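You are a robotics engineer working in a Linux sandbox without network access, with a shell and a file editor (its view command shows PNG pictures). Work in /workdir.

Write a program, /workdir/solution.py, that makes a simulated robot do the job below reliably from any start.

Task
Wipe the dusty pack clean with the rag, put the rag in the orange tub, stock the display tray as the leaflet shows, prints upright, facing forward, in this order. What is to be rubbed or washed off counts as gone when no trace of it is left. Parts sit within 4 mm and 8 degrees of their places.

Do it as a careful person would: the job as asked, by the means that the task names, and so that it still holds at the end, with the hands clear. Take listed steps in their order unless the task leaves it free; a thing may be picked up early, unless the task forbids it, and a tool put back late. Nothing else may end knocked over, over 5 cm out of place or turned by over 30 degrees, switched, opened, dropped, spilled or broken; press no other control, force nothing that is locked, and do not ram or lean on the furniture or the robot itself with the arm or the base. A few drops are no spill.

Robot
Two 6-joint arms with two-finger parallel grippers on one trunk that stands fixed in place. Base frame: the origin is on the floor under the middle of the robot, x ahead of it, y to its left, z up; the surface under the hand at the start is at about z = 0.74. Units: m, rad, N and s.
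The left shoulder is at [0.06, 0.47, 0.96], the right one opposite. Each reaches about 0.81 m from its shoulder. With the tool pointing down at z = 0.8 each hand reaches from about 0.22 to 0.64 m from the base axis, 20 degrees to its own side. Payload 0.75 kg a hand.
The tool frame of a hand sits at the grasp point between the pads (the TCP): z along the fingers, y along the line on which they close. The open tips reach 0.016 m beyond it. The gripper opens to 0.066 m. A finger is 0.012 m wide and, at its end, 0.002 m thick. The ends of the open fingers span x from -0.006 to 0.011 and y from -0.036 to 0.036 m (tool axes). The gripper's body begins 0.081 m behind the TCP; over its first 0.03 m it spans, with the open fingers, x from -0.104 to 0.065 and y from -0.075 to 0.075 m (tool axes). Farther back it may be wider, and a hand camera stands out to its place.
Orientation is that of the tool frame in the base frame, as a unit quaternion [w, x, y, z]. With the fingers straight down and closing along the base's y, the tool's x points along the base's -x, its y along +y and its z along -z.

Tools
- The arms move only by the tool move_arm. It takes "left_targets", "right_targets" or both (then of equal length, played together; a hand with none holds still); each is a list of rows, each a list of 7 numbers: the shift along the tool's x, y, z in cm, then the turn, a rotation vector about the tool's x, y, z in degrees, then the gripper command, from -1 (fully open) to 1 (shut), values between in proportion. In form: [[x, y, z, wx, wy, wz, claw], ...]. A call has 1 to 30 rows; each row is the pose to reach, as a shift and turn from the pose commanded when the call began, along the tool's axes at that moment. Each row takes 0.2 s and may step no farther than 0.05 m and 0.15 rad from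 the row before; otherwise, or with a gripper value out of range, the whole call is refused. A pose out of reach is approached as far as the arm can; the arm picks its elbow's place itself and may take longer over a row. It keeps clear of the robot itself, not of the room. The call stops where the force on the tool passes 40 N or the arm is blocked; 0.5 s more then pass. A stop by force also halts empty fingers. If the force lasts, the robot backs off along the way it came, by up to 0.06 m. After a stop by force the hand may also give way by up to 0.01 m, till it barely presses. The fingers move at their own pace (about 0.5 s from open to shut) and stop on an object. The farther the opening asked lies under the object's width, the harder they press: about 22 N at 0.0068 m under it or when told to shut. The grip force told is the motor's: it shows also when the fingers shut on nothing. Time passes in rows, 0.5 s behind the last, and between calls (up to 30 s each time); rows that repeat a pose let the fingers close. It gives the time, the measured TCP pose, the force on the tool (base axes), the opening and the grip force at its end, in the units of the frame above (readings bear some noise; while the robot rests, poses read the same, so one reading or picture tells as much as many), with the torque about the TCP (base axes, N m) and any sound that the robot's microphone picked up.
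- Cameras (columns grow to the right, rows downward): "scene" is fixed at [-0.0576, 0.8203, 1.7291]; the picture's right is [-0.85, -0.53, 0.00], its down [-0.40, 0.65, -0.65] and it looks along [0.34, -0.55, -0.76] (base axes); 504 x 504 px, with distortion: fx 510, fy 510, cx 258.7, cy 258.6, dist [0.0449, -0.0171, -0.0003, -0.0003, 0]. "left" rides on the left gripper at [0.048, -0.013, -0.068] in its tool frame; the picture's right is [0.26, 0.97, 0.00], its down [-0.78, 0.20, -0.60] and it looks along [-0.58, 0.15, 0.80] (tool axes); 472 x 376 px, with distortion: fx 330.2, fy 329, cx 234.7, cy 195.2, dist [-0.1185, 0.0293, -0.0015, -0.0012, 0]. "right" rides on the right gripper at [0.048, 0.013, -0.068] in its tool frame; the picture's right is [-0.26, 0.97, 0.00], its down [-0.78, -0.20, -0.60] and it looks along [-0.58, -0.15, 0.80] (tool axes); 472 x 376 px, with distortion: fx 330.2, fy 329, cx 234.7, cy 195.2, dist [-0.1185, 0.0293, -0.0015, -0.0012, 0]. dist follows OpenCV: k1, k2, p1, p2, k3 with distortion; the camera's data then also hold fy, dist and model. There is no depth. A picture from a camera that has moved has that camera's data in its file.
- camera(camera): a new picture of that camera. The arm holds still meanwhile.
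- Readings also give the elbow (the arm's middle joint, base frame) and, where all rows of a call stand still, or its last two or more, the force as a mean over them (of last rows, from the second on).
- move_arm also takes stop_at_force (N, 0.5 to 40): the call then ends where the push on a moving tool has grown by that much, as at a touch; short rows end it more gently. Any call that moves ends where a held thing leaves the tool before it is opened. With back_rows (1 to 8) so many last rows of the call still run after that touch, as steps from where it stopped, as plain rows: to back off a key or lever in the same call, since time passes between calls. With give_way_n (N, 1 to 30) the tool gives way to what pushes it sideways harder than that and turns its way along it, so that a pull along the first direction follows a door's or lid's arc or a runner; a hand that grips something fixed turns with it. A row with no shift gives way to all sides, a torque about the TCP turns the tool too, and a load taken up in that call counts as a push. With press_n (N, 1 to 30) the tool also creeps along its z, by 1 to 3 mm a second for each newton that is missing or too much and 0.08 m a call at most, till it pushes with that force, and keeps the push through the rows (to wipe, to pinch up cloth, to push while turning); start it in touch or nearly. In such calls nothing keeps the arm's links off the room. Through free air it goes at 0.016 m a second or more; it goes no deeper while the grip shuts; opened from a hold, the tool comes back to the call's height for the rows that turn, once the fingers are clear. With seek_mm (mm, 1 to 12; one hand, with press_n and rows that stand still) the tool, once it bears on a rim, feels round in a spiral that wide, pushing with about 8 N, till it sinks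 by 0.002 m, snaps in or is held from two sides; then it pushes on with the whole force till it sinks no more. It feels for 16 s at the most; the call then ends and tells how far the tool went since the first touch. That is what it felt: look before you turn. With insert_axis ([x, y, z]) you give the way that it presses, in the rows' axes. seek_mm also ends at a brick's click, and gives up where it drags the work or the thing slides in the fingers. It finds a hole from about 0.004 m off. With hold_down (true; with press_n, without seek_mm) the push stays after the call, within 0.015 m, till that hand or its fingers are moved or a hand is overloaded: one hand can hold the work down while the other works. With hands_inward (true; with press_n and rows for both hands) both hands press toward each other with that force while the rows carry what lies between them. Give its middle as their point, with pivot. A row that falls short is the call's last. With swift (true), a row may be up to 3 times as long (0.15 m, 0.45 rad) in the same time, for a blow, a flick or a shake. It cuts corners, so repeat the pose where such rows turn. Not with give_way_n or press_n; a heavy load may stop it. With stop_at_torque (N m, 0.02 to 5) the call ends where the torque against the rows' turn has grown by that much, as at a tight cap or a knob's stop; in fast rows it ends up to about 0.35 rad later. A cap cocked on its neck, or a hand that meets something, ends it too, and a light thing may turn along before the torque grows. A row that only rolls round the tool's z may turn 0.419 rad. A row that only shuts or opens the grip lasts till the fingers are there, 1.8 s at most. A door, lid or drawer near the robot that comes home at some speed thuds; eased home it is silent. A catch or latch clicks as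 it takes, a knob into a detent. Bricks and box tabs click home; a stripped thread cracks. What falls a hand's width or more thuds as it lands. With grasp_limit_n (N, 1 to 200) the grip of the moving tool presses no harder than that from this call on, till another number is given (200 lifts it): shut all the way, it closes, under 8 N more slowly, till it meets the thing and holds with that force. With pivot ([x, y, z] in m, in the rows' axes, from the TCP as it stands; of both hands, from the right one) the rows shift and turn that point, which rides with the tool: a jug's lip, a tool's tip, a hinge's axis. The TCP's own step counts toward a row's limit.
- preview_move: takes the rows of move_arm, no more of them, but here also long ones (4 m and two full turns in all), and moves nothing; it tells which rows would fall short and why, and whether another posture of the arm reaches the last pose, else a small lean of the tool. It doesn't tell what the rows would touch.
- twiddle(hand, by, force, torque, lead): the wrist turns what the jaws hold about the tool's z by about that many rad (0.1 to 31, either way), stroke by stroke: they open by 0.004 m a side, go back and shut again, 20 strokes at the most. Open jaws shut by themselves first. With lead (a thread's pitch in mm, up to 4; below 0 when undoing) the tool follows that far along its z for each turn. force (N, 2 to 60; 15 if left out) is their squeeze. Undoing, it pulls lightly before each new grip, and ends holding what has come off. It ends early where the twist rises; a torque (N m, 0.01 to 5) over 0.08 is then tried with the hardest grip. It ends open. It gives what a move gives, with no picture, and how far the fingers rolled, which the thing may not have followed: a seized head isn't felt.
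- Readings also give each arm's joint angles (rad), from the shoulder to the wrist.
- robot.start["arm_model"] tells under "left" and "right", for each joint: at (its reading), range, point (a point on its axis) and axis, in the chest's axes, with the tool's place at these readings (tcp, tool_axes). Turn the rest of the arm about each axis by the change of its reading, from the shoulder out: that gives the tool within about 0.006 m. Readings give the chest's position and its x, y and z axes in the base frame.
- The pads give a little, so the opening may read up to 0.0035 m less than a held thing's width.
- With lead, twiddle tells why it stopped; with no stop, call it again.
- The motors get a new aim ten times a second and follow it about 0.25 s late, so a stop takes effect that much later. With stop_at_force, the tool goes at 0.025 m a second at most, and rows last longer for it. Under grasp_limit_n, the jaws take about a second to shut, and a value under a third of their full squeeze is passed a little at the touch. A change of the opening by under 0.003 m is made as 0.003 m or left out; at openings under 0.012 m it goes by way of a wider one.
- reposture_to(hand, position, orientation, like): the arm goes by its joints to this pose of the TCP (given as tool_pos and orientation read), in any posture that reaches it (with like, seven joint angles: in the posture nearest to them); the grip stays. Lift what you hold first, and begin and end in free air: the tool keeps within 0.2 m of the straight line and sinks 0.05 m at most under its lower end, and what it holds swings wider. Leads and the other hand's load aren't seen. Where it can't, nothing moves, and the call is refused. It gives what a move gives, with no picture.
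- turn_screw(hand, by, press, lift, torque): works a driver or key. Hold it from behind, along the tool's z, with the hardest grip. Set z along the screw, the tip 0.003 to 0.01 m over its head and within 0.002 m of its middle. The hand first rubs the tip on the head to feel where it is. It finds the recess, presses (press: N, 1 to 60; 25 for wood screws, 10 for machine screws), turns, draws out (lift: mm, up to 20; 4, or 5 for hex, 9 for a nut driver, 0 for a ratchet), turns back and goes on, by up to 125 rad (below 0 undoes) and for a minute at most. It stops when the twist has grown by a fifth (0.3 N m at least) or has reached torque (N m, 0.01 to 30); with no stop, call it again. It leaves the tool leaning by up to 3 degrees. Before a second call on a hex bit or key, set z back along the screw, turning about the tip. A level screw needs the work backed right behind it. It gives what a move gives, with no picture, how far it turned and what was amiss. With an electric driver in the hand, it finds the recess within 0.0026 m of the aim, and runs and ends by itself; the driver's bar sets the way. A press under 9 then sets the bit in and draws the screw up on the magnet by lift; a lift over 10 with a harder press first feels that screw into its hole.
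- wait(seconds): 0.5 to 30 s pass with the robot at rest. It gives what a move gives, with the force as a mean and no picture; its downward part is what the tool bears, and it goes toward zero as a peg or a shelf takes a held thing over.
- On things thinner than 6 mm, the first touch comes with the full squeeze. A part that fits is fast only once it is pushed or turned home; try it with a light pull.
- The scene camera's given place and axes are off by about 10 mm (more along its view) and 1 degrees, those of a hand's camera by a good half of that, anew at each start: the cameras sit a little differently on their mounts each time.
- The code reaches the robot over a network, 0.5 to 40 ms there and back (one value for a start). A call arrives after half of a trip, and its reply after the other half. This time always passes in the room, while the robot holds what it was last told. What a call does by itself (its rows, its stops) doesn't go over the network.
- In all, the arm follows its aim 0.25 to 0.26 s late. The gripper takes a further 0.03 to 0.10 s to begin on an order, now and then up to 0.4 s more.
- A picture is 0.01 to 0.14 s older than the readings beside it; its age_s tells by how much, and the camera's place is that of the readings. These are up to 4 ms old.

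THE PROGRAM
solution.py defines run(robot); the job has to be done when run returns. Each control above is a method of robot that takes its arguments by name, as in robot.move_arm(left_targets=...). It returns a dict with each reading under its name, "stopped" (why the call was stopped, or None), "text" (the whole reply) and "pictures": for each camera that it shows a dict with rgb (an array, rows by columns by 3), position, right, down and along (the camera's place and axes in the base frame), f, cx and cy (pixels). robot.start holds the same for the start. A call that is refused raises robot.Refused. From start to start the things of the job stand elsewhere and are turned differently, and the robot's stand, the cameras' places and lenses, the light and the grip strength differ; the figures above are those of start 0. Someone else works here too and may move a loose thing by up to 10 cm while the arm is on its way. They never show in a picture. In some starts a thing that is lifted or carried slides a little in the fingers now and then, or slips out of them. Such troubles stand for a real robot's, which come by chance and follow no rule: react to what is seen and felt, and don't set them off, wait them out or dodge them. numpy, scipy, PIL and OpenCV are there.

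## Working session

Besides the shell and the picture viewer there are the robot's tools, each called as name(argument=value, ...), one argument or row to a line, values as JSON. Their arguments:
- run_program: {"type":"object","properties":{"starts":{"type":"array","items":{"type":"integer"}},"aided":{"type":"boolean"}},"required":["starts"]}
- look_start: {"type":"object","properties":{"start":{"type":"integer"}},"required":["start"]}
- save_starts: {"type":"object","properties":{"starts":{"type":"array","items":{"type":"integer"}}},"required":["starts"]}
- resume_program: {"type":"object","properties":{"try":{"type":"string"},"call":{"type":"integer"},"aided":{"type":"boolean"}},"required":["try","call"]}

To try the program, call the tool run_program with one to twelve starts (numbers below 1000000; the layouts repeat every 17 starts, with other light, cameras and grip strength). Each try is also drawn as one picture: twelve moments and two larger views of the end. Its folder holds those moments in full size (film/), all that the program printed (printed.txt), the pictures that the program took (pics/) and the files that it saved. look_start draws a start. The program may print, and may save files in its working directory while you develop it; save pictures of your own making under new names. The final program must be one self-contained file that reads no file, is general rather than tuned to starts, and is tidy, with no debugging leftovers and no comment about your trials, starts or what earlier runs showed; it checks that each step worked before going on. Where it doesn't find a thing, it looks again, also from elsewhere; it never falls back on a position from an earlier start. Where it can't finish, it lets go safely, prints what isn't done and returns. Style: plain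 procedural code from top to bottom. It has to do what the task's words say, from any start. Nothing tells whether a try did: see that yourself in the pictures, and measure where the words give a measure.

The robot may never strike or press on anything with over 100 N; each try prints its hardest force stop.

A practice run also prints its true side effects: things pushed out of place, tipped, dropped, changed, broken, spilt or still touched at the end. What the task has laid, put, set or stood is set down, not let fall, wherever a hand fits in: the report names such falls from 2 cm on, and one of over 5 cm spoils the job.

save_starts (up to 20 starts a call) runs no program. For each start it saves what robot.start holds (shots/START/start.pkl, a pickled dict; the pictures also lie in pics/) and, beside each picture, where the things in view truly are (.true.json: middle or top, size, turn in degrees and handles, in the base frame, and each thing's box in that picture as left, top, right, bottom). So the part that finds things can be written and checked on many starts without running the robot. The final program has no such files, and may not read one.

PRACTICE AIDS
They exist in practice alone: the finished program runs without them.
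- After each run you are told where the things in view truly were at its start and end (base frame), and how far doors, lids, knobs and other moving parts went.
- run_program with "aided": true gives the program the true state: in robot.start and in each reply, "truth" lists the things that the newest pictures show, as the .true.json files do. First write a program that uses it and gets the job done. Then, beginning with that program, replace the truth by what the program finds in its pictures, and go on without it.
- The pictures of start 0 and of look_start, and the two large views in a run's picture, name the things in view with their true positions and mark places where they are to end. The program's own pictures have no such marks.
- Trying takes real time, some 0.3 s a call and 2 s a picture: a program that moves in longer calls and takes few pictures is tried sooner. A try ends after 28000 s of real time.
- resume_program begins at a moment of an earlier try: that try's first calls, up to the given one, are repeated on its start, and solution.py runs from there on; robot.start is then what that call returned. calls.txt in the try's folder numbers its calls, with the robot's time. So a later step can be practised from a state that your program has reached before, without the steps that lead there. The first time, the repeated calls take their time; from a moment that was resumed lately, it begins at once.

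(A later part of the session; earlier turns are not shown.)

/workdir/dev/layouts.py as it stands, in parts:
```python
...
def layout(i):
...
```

```bash
cd /workdir; ls; ls dev tmp runs
```

```text
dev
mont.py
pics
runs
shots
solution.py
start0
tmp
dev:
base.py
bundle.py
e1.py
e2.py
e3.py
expl.py
fit0.py
layouts.py

runs:
002_start1
003_start1
004_start1
005_start1
006_start1

tmp:
a.png
b.png
c.png
kin.py
m0.png
m1.png
rackposes.pkl
s0.png
t1.py
t2.py
t3.py
t4.py
t5.py
t6.py
t7.py
trayposes.pkl
```

```bash
cd /workdir; cat dev/base.py; cat dev/expl.py; cat dev/fit0.py; cat dev/bundle.py; cat dev/layouts.py
```

```text
import numpy as np, time, pickle, os, cv2
from scipy.spatial.transform import Rotation as Rot
np.set_printoptions(precision=4,suppress=True,linewidth=170)
def q2R(q): return Rot.from_quat([q[1],q[2],q[3],q[0]]).as_matrix()
def R2q(R):
    q=Rot.from_matrix(R).as_quat(); return [float(q[3]),float(q[0]),float(q[1]),float(q[2])]
DOWN=np.diag([-1.,1,-1])
def rv(*v): return Rot.from_rotvec(np.radians(v)).as_matrix()
def rx(a): return rv(a,0,0)
def ry(a): return rv(0,a,0)
def rz(a): return rv(0,0,a)
def logR(R): return Rot.from_matrix(R).as_rotvec()
def expR(w): return Rot.from_rotvec(w).as_matrix()
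def T(p=(0,0,0),R=np.eye(3)):
    M=np.eye(4);M[:3,:3]=R;M[:3,3]=p;return M
inv=np.linalg.inv
SIDE={'left':1,'right':-1}
LO=np.array([-3.054,-1.815,0.035,-3.054,-1.832,-3.054]);HI=np.array([3.054,1.2217,3.106,3.054,2.199,3.054])
def fk(h,q,all=False):
    s=-SIDE[h];d=np.degrees(q)
    R=rz(s*d[0])@ry(d[1]);sh=np.array([0.06,0.47*SIDE[h],0.96]);e=sh+R@[0.0595,0,0.3]
    R=R@ry(d[2]);w=e+R@[0,0,0.3]
    R=R@rz(s*d[3])@ry(d[4])@rz(s*d[5]);p=w+R@[0,0,0.1998]
    return (T(p,R),sh,e,w) if all else T(p,R)
def ik(h,M,near=None):
    s=-SIDE[h];w=M[:3,3]-0.1998*M[:3,2]-[0.06,0.47*SIDE[h],0.96]
    a=np.arctan2(w[1],w[0]);r=np.hypot(w[0],w[1]);D=np.linalg.norm(w);L=np.hypot(0.0595,0.3);o=np.arctan2(0.0595,0.3)
    c=(D*D-L*L-0.09)/(2*L*0.3)
    if abs(c)>1: return None
    b=np.arccos(c);q2=np.arctan2(r,w[2])-np.arctan2(0.3*np.sin(b),L+0.3*np.cos(b))-o;q3=b+o
    W=(rz(np.degrees(a))@ry(np.degrees(q2+q3))).T@M[:3,:3]
    q5=np.arccos(np.clip(W[2,2],-1,1));q4=np.arctan2(W[1,2],W[0,2]);q6=np.arctan2(W[2,1],-W[2,0])
    wrap=lambda x:(x+np.pi)%(2*np.pi)-np.pi
    c=[np.array([s*a,q2,q3,s*q4,q5,s*q6]),np.array([s*a,q2,q3,wrap(s*q4+np.pi),-q5,wrap(s*q6+np.pi)])]
    q=c[0] if near is None else min(c,key=lambda x:np.abs(x-near).sum())
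    return q
def ok(q,m=0.03): return q is not None and (q>LO+m).all() and (q<HI-m).all()
def orth(A):
    u,_,v=np.linalg.svd(A);return u@v
CAM={h:T([0.0477,-0.0123*s,-0.068],orth(np.array([[0.2563*s,0.9666,0],[-0.7755,0.2056*s,-0.597],[-0.577,0.153*s,0.8023]]).T)) for h,s in SIDE.items()}
def campose(p): return T(p['position'],orth(np.array([p['right'],p['down'],p['along']]).T))
def pose(r,h): return T(r[h+'_tool_pos'],q2R(r[h+'_orientation']))
def joints(r,h): return np.array(r[h+'_joint angles'])[[0,1,3,4,5,6]]
def KD(p): return np.array([[p['f'],0,p['cx']],[0,p['fy'],p['cy']],[0,0,1.]]),np.array(p['dist'],float)
def proj(p,C,X):
    X=(np.asarray(X,float).reshape(-1,3)-C[:3,3])@C[:3,:3]
    x=X[:,0]/X[:,2];y=X[:,1]/X[:,2];r=x*x+y*y;k1,k2,p1,p2,k3=p['dist'];g=1+k1*r+k2*r*r
    return np.stack([p['f']*(x*g+2*p1*x*y+p2*(r+2*x*x))+p['cx'],p['fy']*(y*g+p1*(r+2*y*y)+2*p2*x*y)+p['cy']],1)
def rays(p,uv):
    K,D=KD(p);n=cv2.undistortPointsIter(np.asarray(uv,float).reshape(-1,1,2),K,D,None,None,(3,20,1e-9)).reshape(-1,2)
    return np.c_[n,np.ones(len(n))]
def truth(r,name):
    return [t for t in r['truth'] if t['name']==name]
class Ex:
    def __init__(s,robot):
        s.robot=robot;s.r=robot.start;s.log=[('start',{},robot.start)]
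        s.cmd={h:T(s.r[h+'_tool_pos'],DOWN) for h in SIDE};s.g={h:-1 for h in SIDE};s.n=0
    def call(s,name,**k):
        r=getattr(s.robot,name)(**k);s.n+=1
        if 'left_tool_pos' in r: s.r=r
        s.log.append((name,k,r,{h:s.cmd[h].copy() for h in SIDE},s.r));return r
    def sync(s,h): s.cmd[h]=pose(s.r,h)
    def go(s,h,M,g=None,hold=2,step=0.04,quiet=False,**k):
        if g is not None: s.g[h]=g
        A=s.cmd[h];D=inv(A)@M;d=D[:3,3];w=logR(D[:3,:3])
        n=int(max(np.linalg.norm(d)/step,np.linalg.norm(w)/0.14*0.04/step))+1
        q=joints(s.r,h)
        for i in range(1,n+1):
            q2=ik(h,A@T(d*i/n,expR(w*i/n)),q)
            if not ok(q2,0.01) or np.abs(q2-q).max()>1.0:
                print('UNREACHABLE',h,M[:3,3],i,n,q2);return None
            q=q2
        fr=[i/n for i in range(1,n+1)]+[1]*hold
        while fr:
            B=inv(s.cmd[h]);rows=[]
            for f in fr[:30]:
                E=A@T(d*f,expR(w*f));X=B@E
                rows.append([float(x) for x in (*(X[:3,3]*100),*np.degrees(logR(X[:3,:3])),s.g[h])])
            fr=fr[30:];s.cmd[h]=E
            r=s.call('move_arm',**{h+'_targets':rows},**k)
            if r['stopped']: break
        P=pose(r,h)
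        if not quiet: print(s.n,'go',h,M[:3,3],'err',np.round((P[:3,3]-M[:3,3])*1000,1),np.round(np.degrees(logR(P[:3,:3]@M[:3,:3].T)),1),'F',r[h+'_force'],'op',r[h+'_opening'],r[h+'_grip_force'],r['stopped'],r['t'])
        if r['stopped']: s.sync(h)
        return r
    def pic(s,c): return s.call('camera',camera=c)['pictures'][c]
    def look(s,h,target,dist,R,zmin=0.87):
        c=CAM[h];p=np.array(target)-dist*(R@c[:3,2])-R@c[:3,3]
        if p[2]<zmin: print('too low',p);return
        if s.go(h,T(p,R)): return s.pic(h)
    def save(s): pickle.dump(s.log,open('log.pkl','wb'))
from base import *
from scipy.spatial import ConvexHull
def solid(parts,step=0.004):
    """parts: list of vertex arrays of convex pieces"""
    planes=[];P=[];D=[];N1=[];N2=[];own=[];key=[]
    for k,V in enumerate(parts):
        V=np.array(V,float);H=ConvexHull(V);E=H.equations
        planes.append(np.unique(np.round(E,7),axis=0))
        for i,(s,nb) in enumerate(zip(H.simplices,H.neighbors)):
            for a in range(3):
                j=nb[a]
                if j<i or E[i,:3]@E[j,:3]>0.9999: continue
                ia,ib=s[(a+1)%3],s[(a+2)%3]
                A,B=V[ia],V[ib];L=np.linalg.norm(B-A);n=max(1,int(round(L/step)))
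                for t in (np.arange(n)+.5)/n:
                    P.append(A+t*(B-A));D.append((B-A)/L);N1.append(E[i,:3]);N2.append(E[j,:3]);own.append(k);key.append((k,ia,ib,t))
    m=max(len(p) for p in planes)
    planes=np.array([np.vstack([p]+[p[:1]]*(m-len(p))) for p in planes])
    return dict(planes=planes,P=np.array(P),D=np.array(D),N1=np.array(N1),N2=np.array(N2),own=np.array(own),key=key,parts=[np.array(v,float) for v in parts])
def hit(S,c,d):
    """first hit parameter of rays c+t d with each part"""
    n=S['planes'][:,:,:3];a=-(n@c+S['planes'][:,:,3]);b=np.einsum('kpj,ij->ikp',n,d)
    with np.errstate(divide='ignore',invalid='ignore'): t=a[None]/b
    t0=np.where(b<0,t,-np.inf).max(2);t1=np.where(b>0,t,np.inf).min(2)
    return np.where((t0<t1)&(t1>0),t0,np.inf)
def edges(S,C,crease=False):
    """visible edge samples for camera pose C in the model frame: idx, outward dir, silhouette flag"""
    c=C[:3,3];v=S['P']-c;L=np.linalg.norm(v,axis=1)
    f1=(S['N1']*v).sum(1)<0;f2=(S['N2']*v).sum(1)<0
    i=np.nonzero(((f1|f2) if crease else (f1!=f2))&(v@C[:3,2]>0.02))[0]
    o=np.cross(S['D'][i],v[i]);o/=np.linalg.norm(o,axis=1)[:,None]+1e-12
    o*=np.sign((o*(S['N1'][i]+S['N2'][i])).sum(1)+1e-12)[:,None]
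    vis=hit(S,c,v[i]/L[i,None]).min(1)>L[i]-0.0004
    i,o=i[vis],o[vis]
    sil=np.isinf(hit(S,c,v[i]+o*L[i,None]*0.002).min(1))&np.isinf(hit(S,c,v[i]+o*L[i,None]*0.008).min(1))
    return i,o,sil
def box(x0,x1,y0,y1,z0,z1): return [(x,y,z) for x in(x0,x1) for y in(y0,y1) for z in(z0,z1)]
def rrect(a,b,r,z,n=4,y0=0): return [(sx*(a-r+r*np.cos(t)),y0+sy*(b-r+r*np.sin(t)),z) for sx in(-1,1) for sy in(-1,1) for t in np.linspace(0,np.pi/2,n)]
def sample(img,uv): return cv2.remap(img,uv[...,0].astype(np.float32),uv[...,1].astype(np.float32),cv2.INTER_LINEAR,borderMode=cv2.BORDER_REPLICATE)
def match(pic,C,S,mem,block,span):
    i,o,sil=edges(S,C);i,o=i[sil],o[sil];X=S['P'][i]
    u=proj(pic,C,X);t=proj(pic,C,X+S['D'][i]*1e-3)-u;n=np.c_[t[:,1],-t[:,0]];n/=np.linalg.norm(n,axis=1)[:,None]+1e-12
    n*=np.sign((n*(proj(pic,C,X+o*1e-3)-u)).sum(1))[:,None]
    H,W=mem.shape;k=(u[:,0]>2)&(u[:,0]<W-3)&(u[:,1]>2)&(u[:,1]<H-3)&(np.linalg.norm(((X-C[:3,3])@C[:3,:3])[:,:2],axis=1)<1.2*((X-C[:3,3])@C[:3,2]))
    i,u,n=i[k],u[k],n[k]
    if len(i)==0: return i,u,n,np.zeros(0)
    s=np.arange(-span-3,span+3.01,0.5);uv=u[:,None]+s[None,:,None]*n[:,None]
    m=sample(mem,uv);col=sample(pic['lin'],uv);bl=sample(block,uv)
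    g=np.linalg.norm(col[:,7:-5]-col[:,5:-7],axis=2)
    dm=np.clip(m[:,:-12]+m[:,3:-9]-m[:,12:]-m[:,9:-3],0,2)/2
    free=(bl[:,:-12]+bl[:,6:-6]+bl[:,12:])<0.1
    s=s[6:-6]
    sc=dm*np.sqrt(g/(g.max(1,keepdims=True)+1e-6))*free*np.exp(-0.5*(s/span)**2)
    j=sc.argmax(1);r=np.arange(len(j))
    jj=np.clip(j[:,None]+np.arange(-3,4),0,len(s)-1);w=g[r[:,None],jj]**4
    j2=np.round((w*jj).sum(1)/(w.sum(1)+1e-9)).astype(int)
    jj=np.clip(j2[:,None]+np.arange(-3,4),0,len(s)-1);w=g[r[:,None],jj]**3
    d=(w*s[jj]).sum(1)/(w.sum(1)+1e-9)
    good=(dm[r,j]>0.3)&free[r,j]&free[:,len(s)//2]
    return i[good],(u+d[:,None]*n)[good],n[good],dm[r,j][good]
def prep(p):
    p['f32']=cv2.GaussianBlur(p['rgb'].astype(np.float32),(0,0),0.7);p['lin']=cv2.GaussianBlur((p['rgb'].astype(np.float32)/255)**float(2.2)*255,(0,0),0.7);return p
def draw(im,pic,C,S,sc,col=(0,255,255),crease=True):
    i,o,sil=edges(S,C,crease);u=proj(pic,C,S['P'][i])
    for a,s in zip(u,sil):
        if abs(a).max()<2000: cv2.circle(im,tuple(np.round(((a+.5)*sc-.5)*8).astype(int)),8,(0,0,255) if s else col,-1,cv2.LINE_AA,3)
def big(pic,sc): return cv2.resize(np.ascontiguousarray(pic['rgb'][:,:,::-1]),None,fx=sc,fy=sc,interpolation=cv2.INTER_CUBIC)
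def loadpics(path):
    L=pickle.load(open(path,'rb'));out=[];TR={}
    for n,e in enumerate(L):
        for t in e[2].get('truth',[]): TR[t['name']]=t
        if e[0]=='camera':
            c=e[1]['camera'];p=prep(e[2]['pictures'][c]);p['cam']=c;p['r']=e[4];p['n']=n;p['truth']=e[2].get('truth');out.append(p)
    return out,TR
from fit0 import *
def chroma(p):
    f=np.log(p['f32']+6);return f[...,2]-f[...,0],f[...,1]-(f[...,0]+f[...,2])/2,p['f32'].mean(2)
ramp=lambda x,a,b:np.clip((x-a)/(b-a),0,1).astype(np.float32)
def fingermask(P,cam):
    A=np.array([p['f32'].max(2) for p in P if p['cam']==cam]);m=(np.percentile(A,70,axis=0)<70).astype(np.uint8)
    return cv2.dilate(m,np.ones((5,5),np.uint8)).astype(np.float32)
def pts(S,parts):
    K=np.array(S['key']);off=np.cumsum([0]+[len(v) for v in parts]);V=np.vstack(parts)
    a=V[off[K[:,0].astype(int)]+K[:,1].astype(int)];b=V[off[K[:,0].astype(int)]+K[:,2].astype(int)]
    return a+K[:,3:]*(b-a)
def dT(x): return T(x[:3],expR(x[3:6]))
def bundle(pics,model,par,free,spans,key='C',rot_first=0):
    for it,span in enumerate(spans):
        S=solid(model(par));names=free if span<=5 else []
        dX=[]
        for nme in names:
            q=dict(par);q[nme]+=1e-5;dX.append(pts(S,[np.array(v,float) for v in model(q)]))
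        N=6*len(pics)+len(names);H=np.eye(N)*1e-3;g=np.zeros(N);rs=[]
        for a,p in enumerate(pics):
            C=p[key];i,u,n,w=match(p,C,S,p['mem'],p['block'],span)
            if len(i)<5: p['stat']=(0,9);continue
            X=S['P'][i];u0=proj(p,C,X);r=((u0-u)*n).sum(1)
            J=np.zeros((len(i),N))
            for k in range(6):
                e=np.zeros(6);e[k]=1e-5;J[:,6*a+k]=((proj(p,C@dT(e),X)-u0)*n).sum(1)/1e-5
            for k,Y in enumerate(dX): J[:,6*len(pics)+k]=((proj(p,C,Y[i])-u0)*n).sum(1)/1e-5
            w=w/(1+(r/max(0.5,span/4))**2)
            H+=J.T@(J*w[:,None]);g+=J.T@(w*r);rs.append(r);p['stat']=(len(i),round(float(np.median(abs(r))),2))
            p['H']=(J.T@(J*w[:,None]))[6*a:6*a+6,6*a:6*a+6]
            H[6*a:6*a+6,6*a:6*a+6]+=np.diag([1,1,1,0,0,0])*(span/0.004)**2+np.eye(6)*100
        for k in range(len(names)): H[6*len(pics)+k,6*len(pics)+k]+=1e6
        x=-np.linalg.solve(H,g)
        for a,p in enumerate(pics): p[key]=p[key]@dT(x[6*a:6*a+6])
        for k,nme in enumerate(names): par[nme]+=x[6*len(pics)+k]
    print('med',np.median(abs(np.concatenate(rs))),{k:round(float(v)*1000,2) for k,v in par.items()})
    return solid(model(par))
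def objT(t,z=0.74): return T([t['centre'][0],t['centre'][1],z],rz(t['yaw']))
def sheet(pics,S,name,key='C',sc=2,cols=3,box=None):
    ims=[]
    for p in pics:
        im=big(p,sc);draw(im,p,p[key],S,sc);im=im[::-1,::-1].copy()
        if box: im=im[box[1]*sc:box[3]*sc,box[0]*sc:box[2]*sc].copy()
        cv2.putText(im,str(p['n']),(3,14),0,0.5,(0,255,255),1);ims.append(im)
    while len(ims)%cols: ims.append(ims[0]*0)
    cv2.imwrite(name,np.vstack([np.hstack(ims[k:k+cols]) for k in range(0,len(ims),cols)]))
def rack(q):
    parts=[box(-.048,.048,-.0855,.0855,0,q['zb'])]
    for s in(-1,1): parts.append(box(s*.0465,s*q['xw'],q['w0'],q['w1'],0,q['hw']))
    for k in range(5):
        y=q['y0']+q['pitch']*k;t=q['t']/2;l=q['lean']
        prof=[(y-t,0),(y+t,0),(y-t+l*q['h1'],q['h1']),(y+t+l*q['h2'],q['h2']),(y+q['ta']+l*.055,q['h']),(y+q['tb']+l*.055,q['h'])]
        parts.append([(s*q['xf'],a,b) for s in(-1,1) for a,b in prof])
    return parts
def tray(q):
    parts=[rrect(q['a'],q['b'],q['r'],q['z0'])+rrect(q['a'],q['b'],q['r'],q['z1'])+rrect(q['a']-.003,q['b']-.003,q['r']-.003,.055),
      rrect(q['a0'],q['b0'],q['r0'],0)+rrect(q['a0']+q['fl'],q['b0']+q['fl'],q['r0']+q['fl']*0.3,.05)]
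    for s in(-1,1): parts.append(box(s*q['sx']-q['sw'],s*q['sx']+q['sw'],-q['sy'],-q['b']+.002,q['sz0'],q['sz1']))
    parts.append(box(-q['bw'],q['bw'],q['b']-.002,q['by'],q['bz0'],q['bz1']))
    return parts
import json,numpy as np
def layout(i):
    T={}
    for c in ['scene','left','right']:
        for t in json.load(open(f'/workdir/shots/{i}/pics/000_{c}.true.json'))['things']: T[t['name']]=t
    o={k:(*t.get('centre',t.get('top'))[:2],t.get('yaw',0)) for k,t in T.items()}
    x,y,a=o['dusty pack'];c,s=np.cos(np.radians(a)),np.sin(np.radians(a))
    o['carton']=(x-(c*.05+s*.0444),y-(s*.05-c*.0444),a)
    return o
```

View /workdir/start0/pics/000_scene.png

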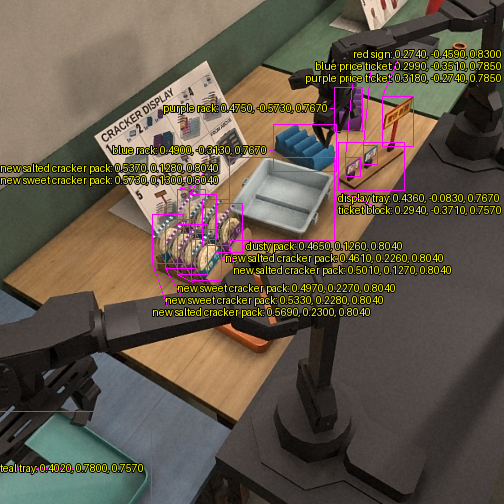

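```bash
cd /workdir; ls runs/003_start1/pics | head -80; cat shots/1/pics/000_scene.true.json | head -c 5000; cd dev; python -c "
from layouts import *
for i in range(17):
    L=layout(i);print(i,{k[:12]:tuple(np.round(v,3).tolist()) for k,v in L.items() if k in('carton','display tray','blue rack','purple rack','ticket block','red sign','orange tub','green rag')})
print(layout(1).keys())
"
```

```text
000_left.json
000_left.png
000_right.json
000_right.png
000_scene.json
000_scene.png
002_right.json
002_right.png
004_right.json
004_right.png
007_right.json
007_right.png
009_right.json
009_right.png
011_right.json
011_right.png
013_right.json
013_right.png
015_right.json
015_right.png
018_right.json
018_right.png
020_right.json
020_right.png
024_right.json
024_right.png
026_left.json
026_left.png
028_left.json
028_left.png
030_left.json
030_left.png
031_scene.json
031_scene.png
{"time_s": 0.0, "things": [{"name": "rag", "centre": [0.282, 0.112, 0.752], "corners": [[0.368, 0.166, 0.747], [0.238, 0.169, 0.743], [0.225, 0.022, 0.743], [0.253, 0.022, 0.748]], "top_z": 0.772, "own_corners": [[0.368, 0.166, 0.747], [0.309, 0.109, 0.743], [0.225, 0.022, 0.743], [0.238, 0.169, 0.743]], "lies_open": 0.5, "box": [148, 181, 211, 233]}, {"name": "dusty pack", "centre": [0.472, 0.136, 0.804], "size": [0.086, 0.124, 0.019], "yaw": -82.0, "tilt": 75, "foot_top_z": [0.742, 0.867], "box": [246, 129, 271, 180]}, {"name": "tub", "top": [0.303, 0.267, 0.744], "size": [0.154, 0.154], "yaw": -93.0}, {"name": "display tray", "centre": [0.422, -0.094, 0.767], "size": [0.243, 0.234, 0.055], "yaw": -86.0, "tilt": 0, "foot_top_z": [0.74, 0.795], "box": [191, 191, 330, 300]}, {"name": "purple rack", "centre": [0.423, -0.511, 0.767], "size": [0.096, 0.171, 0.055], "yaw": 107.0, "tilt": 0, "foot_top_z":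 [0.74, 0.795], "box": [250, 381, 387, 505]}, {"name": "new sweet cracker pack", "centre": [0.493, 0.24, 0.804], "size": [0.086, 0.124, 0.019], "yaw": -82.0, "tilt": 75, "foot_top_z": [0.742, 0.867], "box": [249, 105, 269, 148]}, {"name": "new sweet cracker pack", "centre": [0.528, 0.245, 0.804], "size": [0.086, 0.124, 0.019], "yaw": -82.0, "tilt": 75, "foot_top_z": [0.742, 0.867], "box": [264, 103, 284, 144]}, {"name": "new sweet cracker pack", "centre": [0.578, 0.151, 0.804], "size": [0.086, 0.124, 0.019], "yaw": -82.0, "tilt": 75, "foot_top_z": [0.742, 0.867], "box": [295, 120, 318, 170]}, {"name": "purple price ticket", "centre": [0.276, -0.261, 0.785], "size": [0.056, 0.003, 0.06], "yaw": -90.0, "tilt": 0, "foot_top_z": [0.755, 0.815], "box": [189, 290, 196, 330]}, {"name": "blue rack", "centre": [0.466, -0.318, 0.767], "size": [0.096, 0.171, 0.055], "yaw": 86.0, "tilt": 0, "foot_top_z": [0.74, 0.795], "box": [256, 294, 367, 367]}, {"name": "new salted cracker pack", "centre": [0.457, 0.235, 0.804], "size": [0.086, 0.124, 0.019], "yaw": -82.0, "tilt": 75, "foot_top_z": [0.742, 0.867], "box": [233, 108, 255, 157]}, {"name": "new salted cracker pack", "centre": [0.507, 0.141, 0.804], "size": [0.086, 0.124, 0.019], "yaw": -82.0, "tilt": 75, "foot_top_z": [0.742, 0.867], "box": [264, 125, 286, 177]}, {"name": "new salted cracker pack", "centre": [0.543, 0.146, 0.804], "size": [0.086, 0.124, 0.019], "yaw": -82.0, "tilt": 75, "foot_top_z": [0.742, 0.867], "box": [280, 123, 302, 175]}, {"name": "new salted cracker pack", "centre": [0.564, 0.25, 0.804], "size": [0.086, 0.124, 0.019], "yaw": -82.0, "tilt": 75, "foot_top_z": [0.742, 0.867], "box": [278, 100, 299, 142]}, {"name": "blue price ticket", "centre": [0.276, -0.341, 0.785], "size": [0.056, 0.003, 0.06], "yaw": -90.0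, "tilt": 0, "foot_top_z": [0.755, 0.815], "box": [195, 326, 203, 369]}, {"name": "red sign", "centre": [0.279, -0.451, 0.83], "size": [0.13, 0.003, 0.15], "yaw": -90.0, "tilt": 2, "foot_top_z": [0.755, 0.905], "box": [199, 323, 218, 426]}]}0 {'display tray': (0.436, -0.083, -83.0), 'purple rack': (0.475, -0.573, -155.0), 'blue rack': (0.49, -0.313, -105.0), 'red sign': (0.274, -0.459, -104.0), 'ticket block': (0.294, -0.371, -104.0), 'carton': (0.508, 0.178, -88.0)}
1 {'display tray': (0.422, -0.094, -86.0), 'purple rack': (0.423, -0.511, 107.0), 'blue rack': (0.466, -0.318, 86.0), 'red sign': (0.279, -0.451, -90.0), 'carton': (0.509, 0.192, -82.0)}
2 {'display tray': (0.444, -0.036, -98.0), 'purple rack': (0.551, -0.495, -155.0), 'blue rack': (0.485, -0.248, -87.0), 'red sign': (0.275, -0.463, -86.0), 'carton': (0.501, 0.219, -91.0)}
3 {'display tray': (0.428, -0.122, -90.0), 'purple rack': (0.589, -0.563, 102.0), 'blue rack': (0.463, -0.368, 134.0), 'red sign': (0.281, -0.524, -80.0), 'carton': (0.518, 0.117, -89.0)}
4 {'display tray': (0.467, -0.101, -90.0), 'purple rack': (0.534, -0.556, -108.0), 'blue rack': (0.566, -0.33, -178.0), 'red sign': (0.3, -0.457, -106.0), 'carton': (0.554, 0.155, -96.0)}
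5 {'display tray': (0.517, 0.011, -82.0), 'purple rack': (0.593, -0.416, 168.0), 'blue rack': (0.604, -0.222, -98.0), 'red sign': (0.397, -0.412, -78.0), 'carton': (0.595, 0.273, -90.0)}
6 {'display tray': (0.458, -0.075, -91.0), 'purple rack': (0.459, -0.452, 105.0), 'blue rack': (0.454, -0.274, -95.0), 'red sign': (0.285, -0.342, -90.0), 'carton': (0.505, 0.221, -91.0)}
7 {'display tray': (0.47, -0.111, -90.0), 'purple rack': (0.628, -0.508, -103.0), 'blue rack': (0.553, -0.356, -100.0), 'red sign': (0.399, -0.477, -90.0), 'carton': (0.611, 0.198, -96.0)}
8 {'display tray': (0.503, -0.098, -98.0), 'purple rack': (0.566, -0.537, -49.0), 'blue rack': (0.555, -0.351, -87.0), 'red sign': (0.306, -0.511, -103.0), 'carton': (0.561, 0.158, -86.0)}
9 {'display tray': (0.359, -0.154, -179.0), 'purple rack': (0.476, -0.597, 52.0), 'blue rack': (0.467, -0.422, 84.0), 'red sign': (0.272, -0.531, -84.0), 'carton': (0.513, 0.123, -90.0)}
10 {'display tray': (0.462, -0.147, -96.0), 'purple rack': (0.595, -0.592, 110.0), 'blue rack': (0.435, -0.399, -91.0), 'red sign': (0.285, -0.557, -80.0), 'carton': (0.506, 0.12, -83.0)}
11 {'display tray': (0.56, -0.012, -90.0), 'purple rack': (0.637, -0.413, -27.0), 'blue rack': (0.659, -0.233, -102.0), 'orange tub': (0.414, 0.431, -93.0), 'carton': (0.605, 0.276, -85.0)}
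12 {'display tray': (0.464, -0.086, -86.0), 'purple rack': (0.525, -0.451, -15.0), 'blue rack': (0.471, -0.287, -91.0), 'red sign': (0.33, -0.448, -80.0), 'carton': (0.502, 0.204, -93.0)}
13 {'display tray': (0.439, -0.092, -90.0), 'purple rack': (0.606, -0.473, 118.0), 'blue rack': (0.55, -0.295, -95.0), 'red sign': (0.387, -0.482, -76.0), 'carton': (0.561, 0.196, -93.0)}
14 {'display tray': (0.439, -0.058, -93.0), 'purple rack': (0.467, -0.484, -179.0), 'blue rack': (0.484, -0.273, -77.0), 'red sign': (0.283, -0.466, -99.0), 'carton': (0.512, 0.206, -86.0)}
15 {'display tray': (0.56, -0.18, -91.0), 'purple rack': (0.68, -0.495, 95.0), 'blue rack': (0.572, -0.37, -90.0), 'red sign': (0.423, -0.55, -70.0), 'carton': (0.604, 0.154, -91.0)}
16 {'display tray': (0.522, 0.0, -90.0), 'purple rack': (0.698, -0.391, 166.0), 'blue rack': (0.597, -0.204, -76.0), 'red sign': (0.362, -0.384, -100.0), 'carton': (0.612, 0.241, -86.0)}
dict_keys(['rag', 'dusty pack', 'tub', 'display tray', 'purple rack', 'new sweet cracker pack', 'purple price ticket', 'blue rack', 'new salted cracker pack', 'blue price ticket', 'red sign', 'carton'])
```

```bash
cd /workdir; python mont.py tmp/a.png 3 1 0 shots/{0,1,2,3,4,5}/pics/000_scene.png; cat mont.py; cat dev/e3.py; cat runs/006_start1/printed.txt | head -50
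```

```text
import sys,cv2,numpy as np
# usage: mont.py out cols scale rot files...
out,cols,sc,rot=sys.argv[1],int(sys.argv[2]),float(sys.argv[3]),int(sys.argv[4])
ims=[]
for f in sys.argv[5:]:
    im=cv2.imread(f)
    if rot and 'scene' not in f: im=im[::-1,::-1].copy()
    im=cv2.resize(im,None,fx=sc,fy=sc,interpolation=cv2.INTER_CUBIC if sc>=1 else cv2.INTER_AREA)
    cv2.putText(im,f.split('/')[-1][:-4],(3,14),0,0.5,(0,255,255),1)
    ims.append(im)
H=max(i.shape[0] for i in ims);W=max(i.shape[1] for i in ims)
rows=(len(ims)+cols-1)//cols
M=np.zeros((rows*H,cols*W,3),np.uint8)
for k,im in enumerate(ims):
    M[k//cols*H:k//cols*H+im.shape[0],k%cols*W:k%cols*W+im.shape[1]]=im
cv2.imwrite(out,M)
def run(robot):
    x=Ex(robot)
    try:
        x.go('right',T([0.40,-0.04,0.9],DOWN),1)
        x.go('right',T([0.40,-0.04,0.785],DOWN))
        x.go('right',T([0.25,-0.04,0.785],DOWN),step=0.01)
        x.go('right',T([0.28,-0.04,0.785],DOWN))
        x.go('right',T([0.28,-0.1,0.95],DOWN),-1)
        x.pic('right')
        x.go('left',T([0.395,0.17,0.95],DOWN),1)
        x.go('left',T([0.39,0.17,0.80],ry(-20)@DOWN))
        x.go('left',T([0.41,0.17,0.78],ry(-20)@DOWN))
        for k in range(1,5): x.go('left',T([0.41+0.022*k,0.17+0.003*k,0.78],ry(-20)@DOWN),step=0.005)
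        x.go('left',T([0.40,0.17,0.82],ry(-20)@DOWN))
        x.go('left',T([0.43,0.2,0.97],DOWN),-1)
        x.pic('left');x.pic('scene')
    finally: x.save()
1 go right [ 0.4  -0.04  0.9 ] err [-3.7 -2.  -1.4] [-0.9  1.1  0.2] F [-2.3, -3.9, -0.1] op 0.0 22.6 None 1.9
2 go right [ 0.4   -0.04   0.785] err [-2.5 -0.4  3.3] [-0.2  0.5  0.1] F [0.6, 0.5, 0.5] op 0.0 22.3 None 3.5
3 go right [ 0.25  -0.04   0.785] err [ 1.  -6.7 -6. ] [-1.4  0.9  0.2] F [2.9, 3.5, -1.8] op 0.0 22.8 None 7.6
4 go right [ 0.28  -0.04   0.785] err [-3.  -4.5  1.6] [-0.8  0.7  0.1] F [-1.0, -2.1, 0.3] op 0.0 22.8 None 8.7
5 go right [ 0.28 -0.1   0.95] err [-4.5 -2.  -7. ] [-1.7  1.1  0.2] F [0.3, 0.6, -1.2] op 0.066 0.0 None 10.6
7 go left [0.395 0.17  0.95 ] err [-1.5 -0.9  3.4] [ 0.5  0.5 -0.2] F [0.1, -0.4, 1.8] op 0.0 25.5 None 12.5
8 go left [0.39 0.17 0.8 ] err [-0.6  1.9  4.5] [ 0.5  0.4 -0.3] F [0.8, -0.2, 0.7] op 0.0 25.3 None 14.2
9 go left [0.41 0.17 0.78] err [-6.3  4.4  1.6] [0.9 1.1 0.2] F [-1.3, 1.0, 1.3] op 0.0 25.1 None 15.4
10 go left [0.432 0.173 0.78 ] err [-7.6  2.4  0.4] [ 0.8  1.1 -0.3] F [-4.4, 1.2, 0.5] op 0.0 25.2 None 17.3
11 go left [0.454 0.176 0.78 ] err [-9.6  0.5 -1.1] [ 0.8  1.2 -0.7] F [-4.6, 1.3, 0.8] op 0.0 25.0 None 19.2
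12 go left [0.476 0.179 0.78 ] err [-9.7 -0.2 -0.9] [ 0.8  1.4 -0.7] F [-3.7, 0.8, 0.1] op 0.0 24.7 None 21.1
13 go left [0.498 0.182 0.78 ] err [-9.7 -0.3 -1.9] [ 0.8  1.4 -0.6] F [-3.8, 1.4, 0.3] op 0.0 24.6 None 23.0
14 go left [0.4  0.17 0.82] err [-2.2  3.4 -5.8] [ 1.2  1.4 -0.4] F [1.9, -0.9, -1.2] op 0.0 24.8 None 24.5
15 go left [0.43 0.2  0.97] err [-3.8  1.9 -2.2] [ 0.8  1.  -0.2] F [-1.9, 2.1, -0.5] op 0.0655 0.0 None 26.2
```

```bash
cd /workdir; python mont.py tmp/b.png 4 1 1 runs/003_start1/pics/0{02,04,07,09,11,13,15,18,20,24}_right.png runs/003_start1/pics/0{26,28}_left.png
```

```text
(no output)
```

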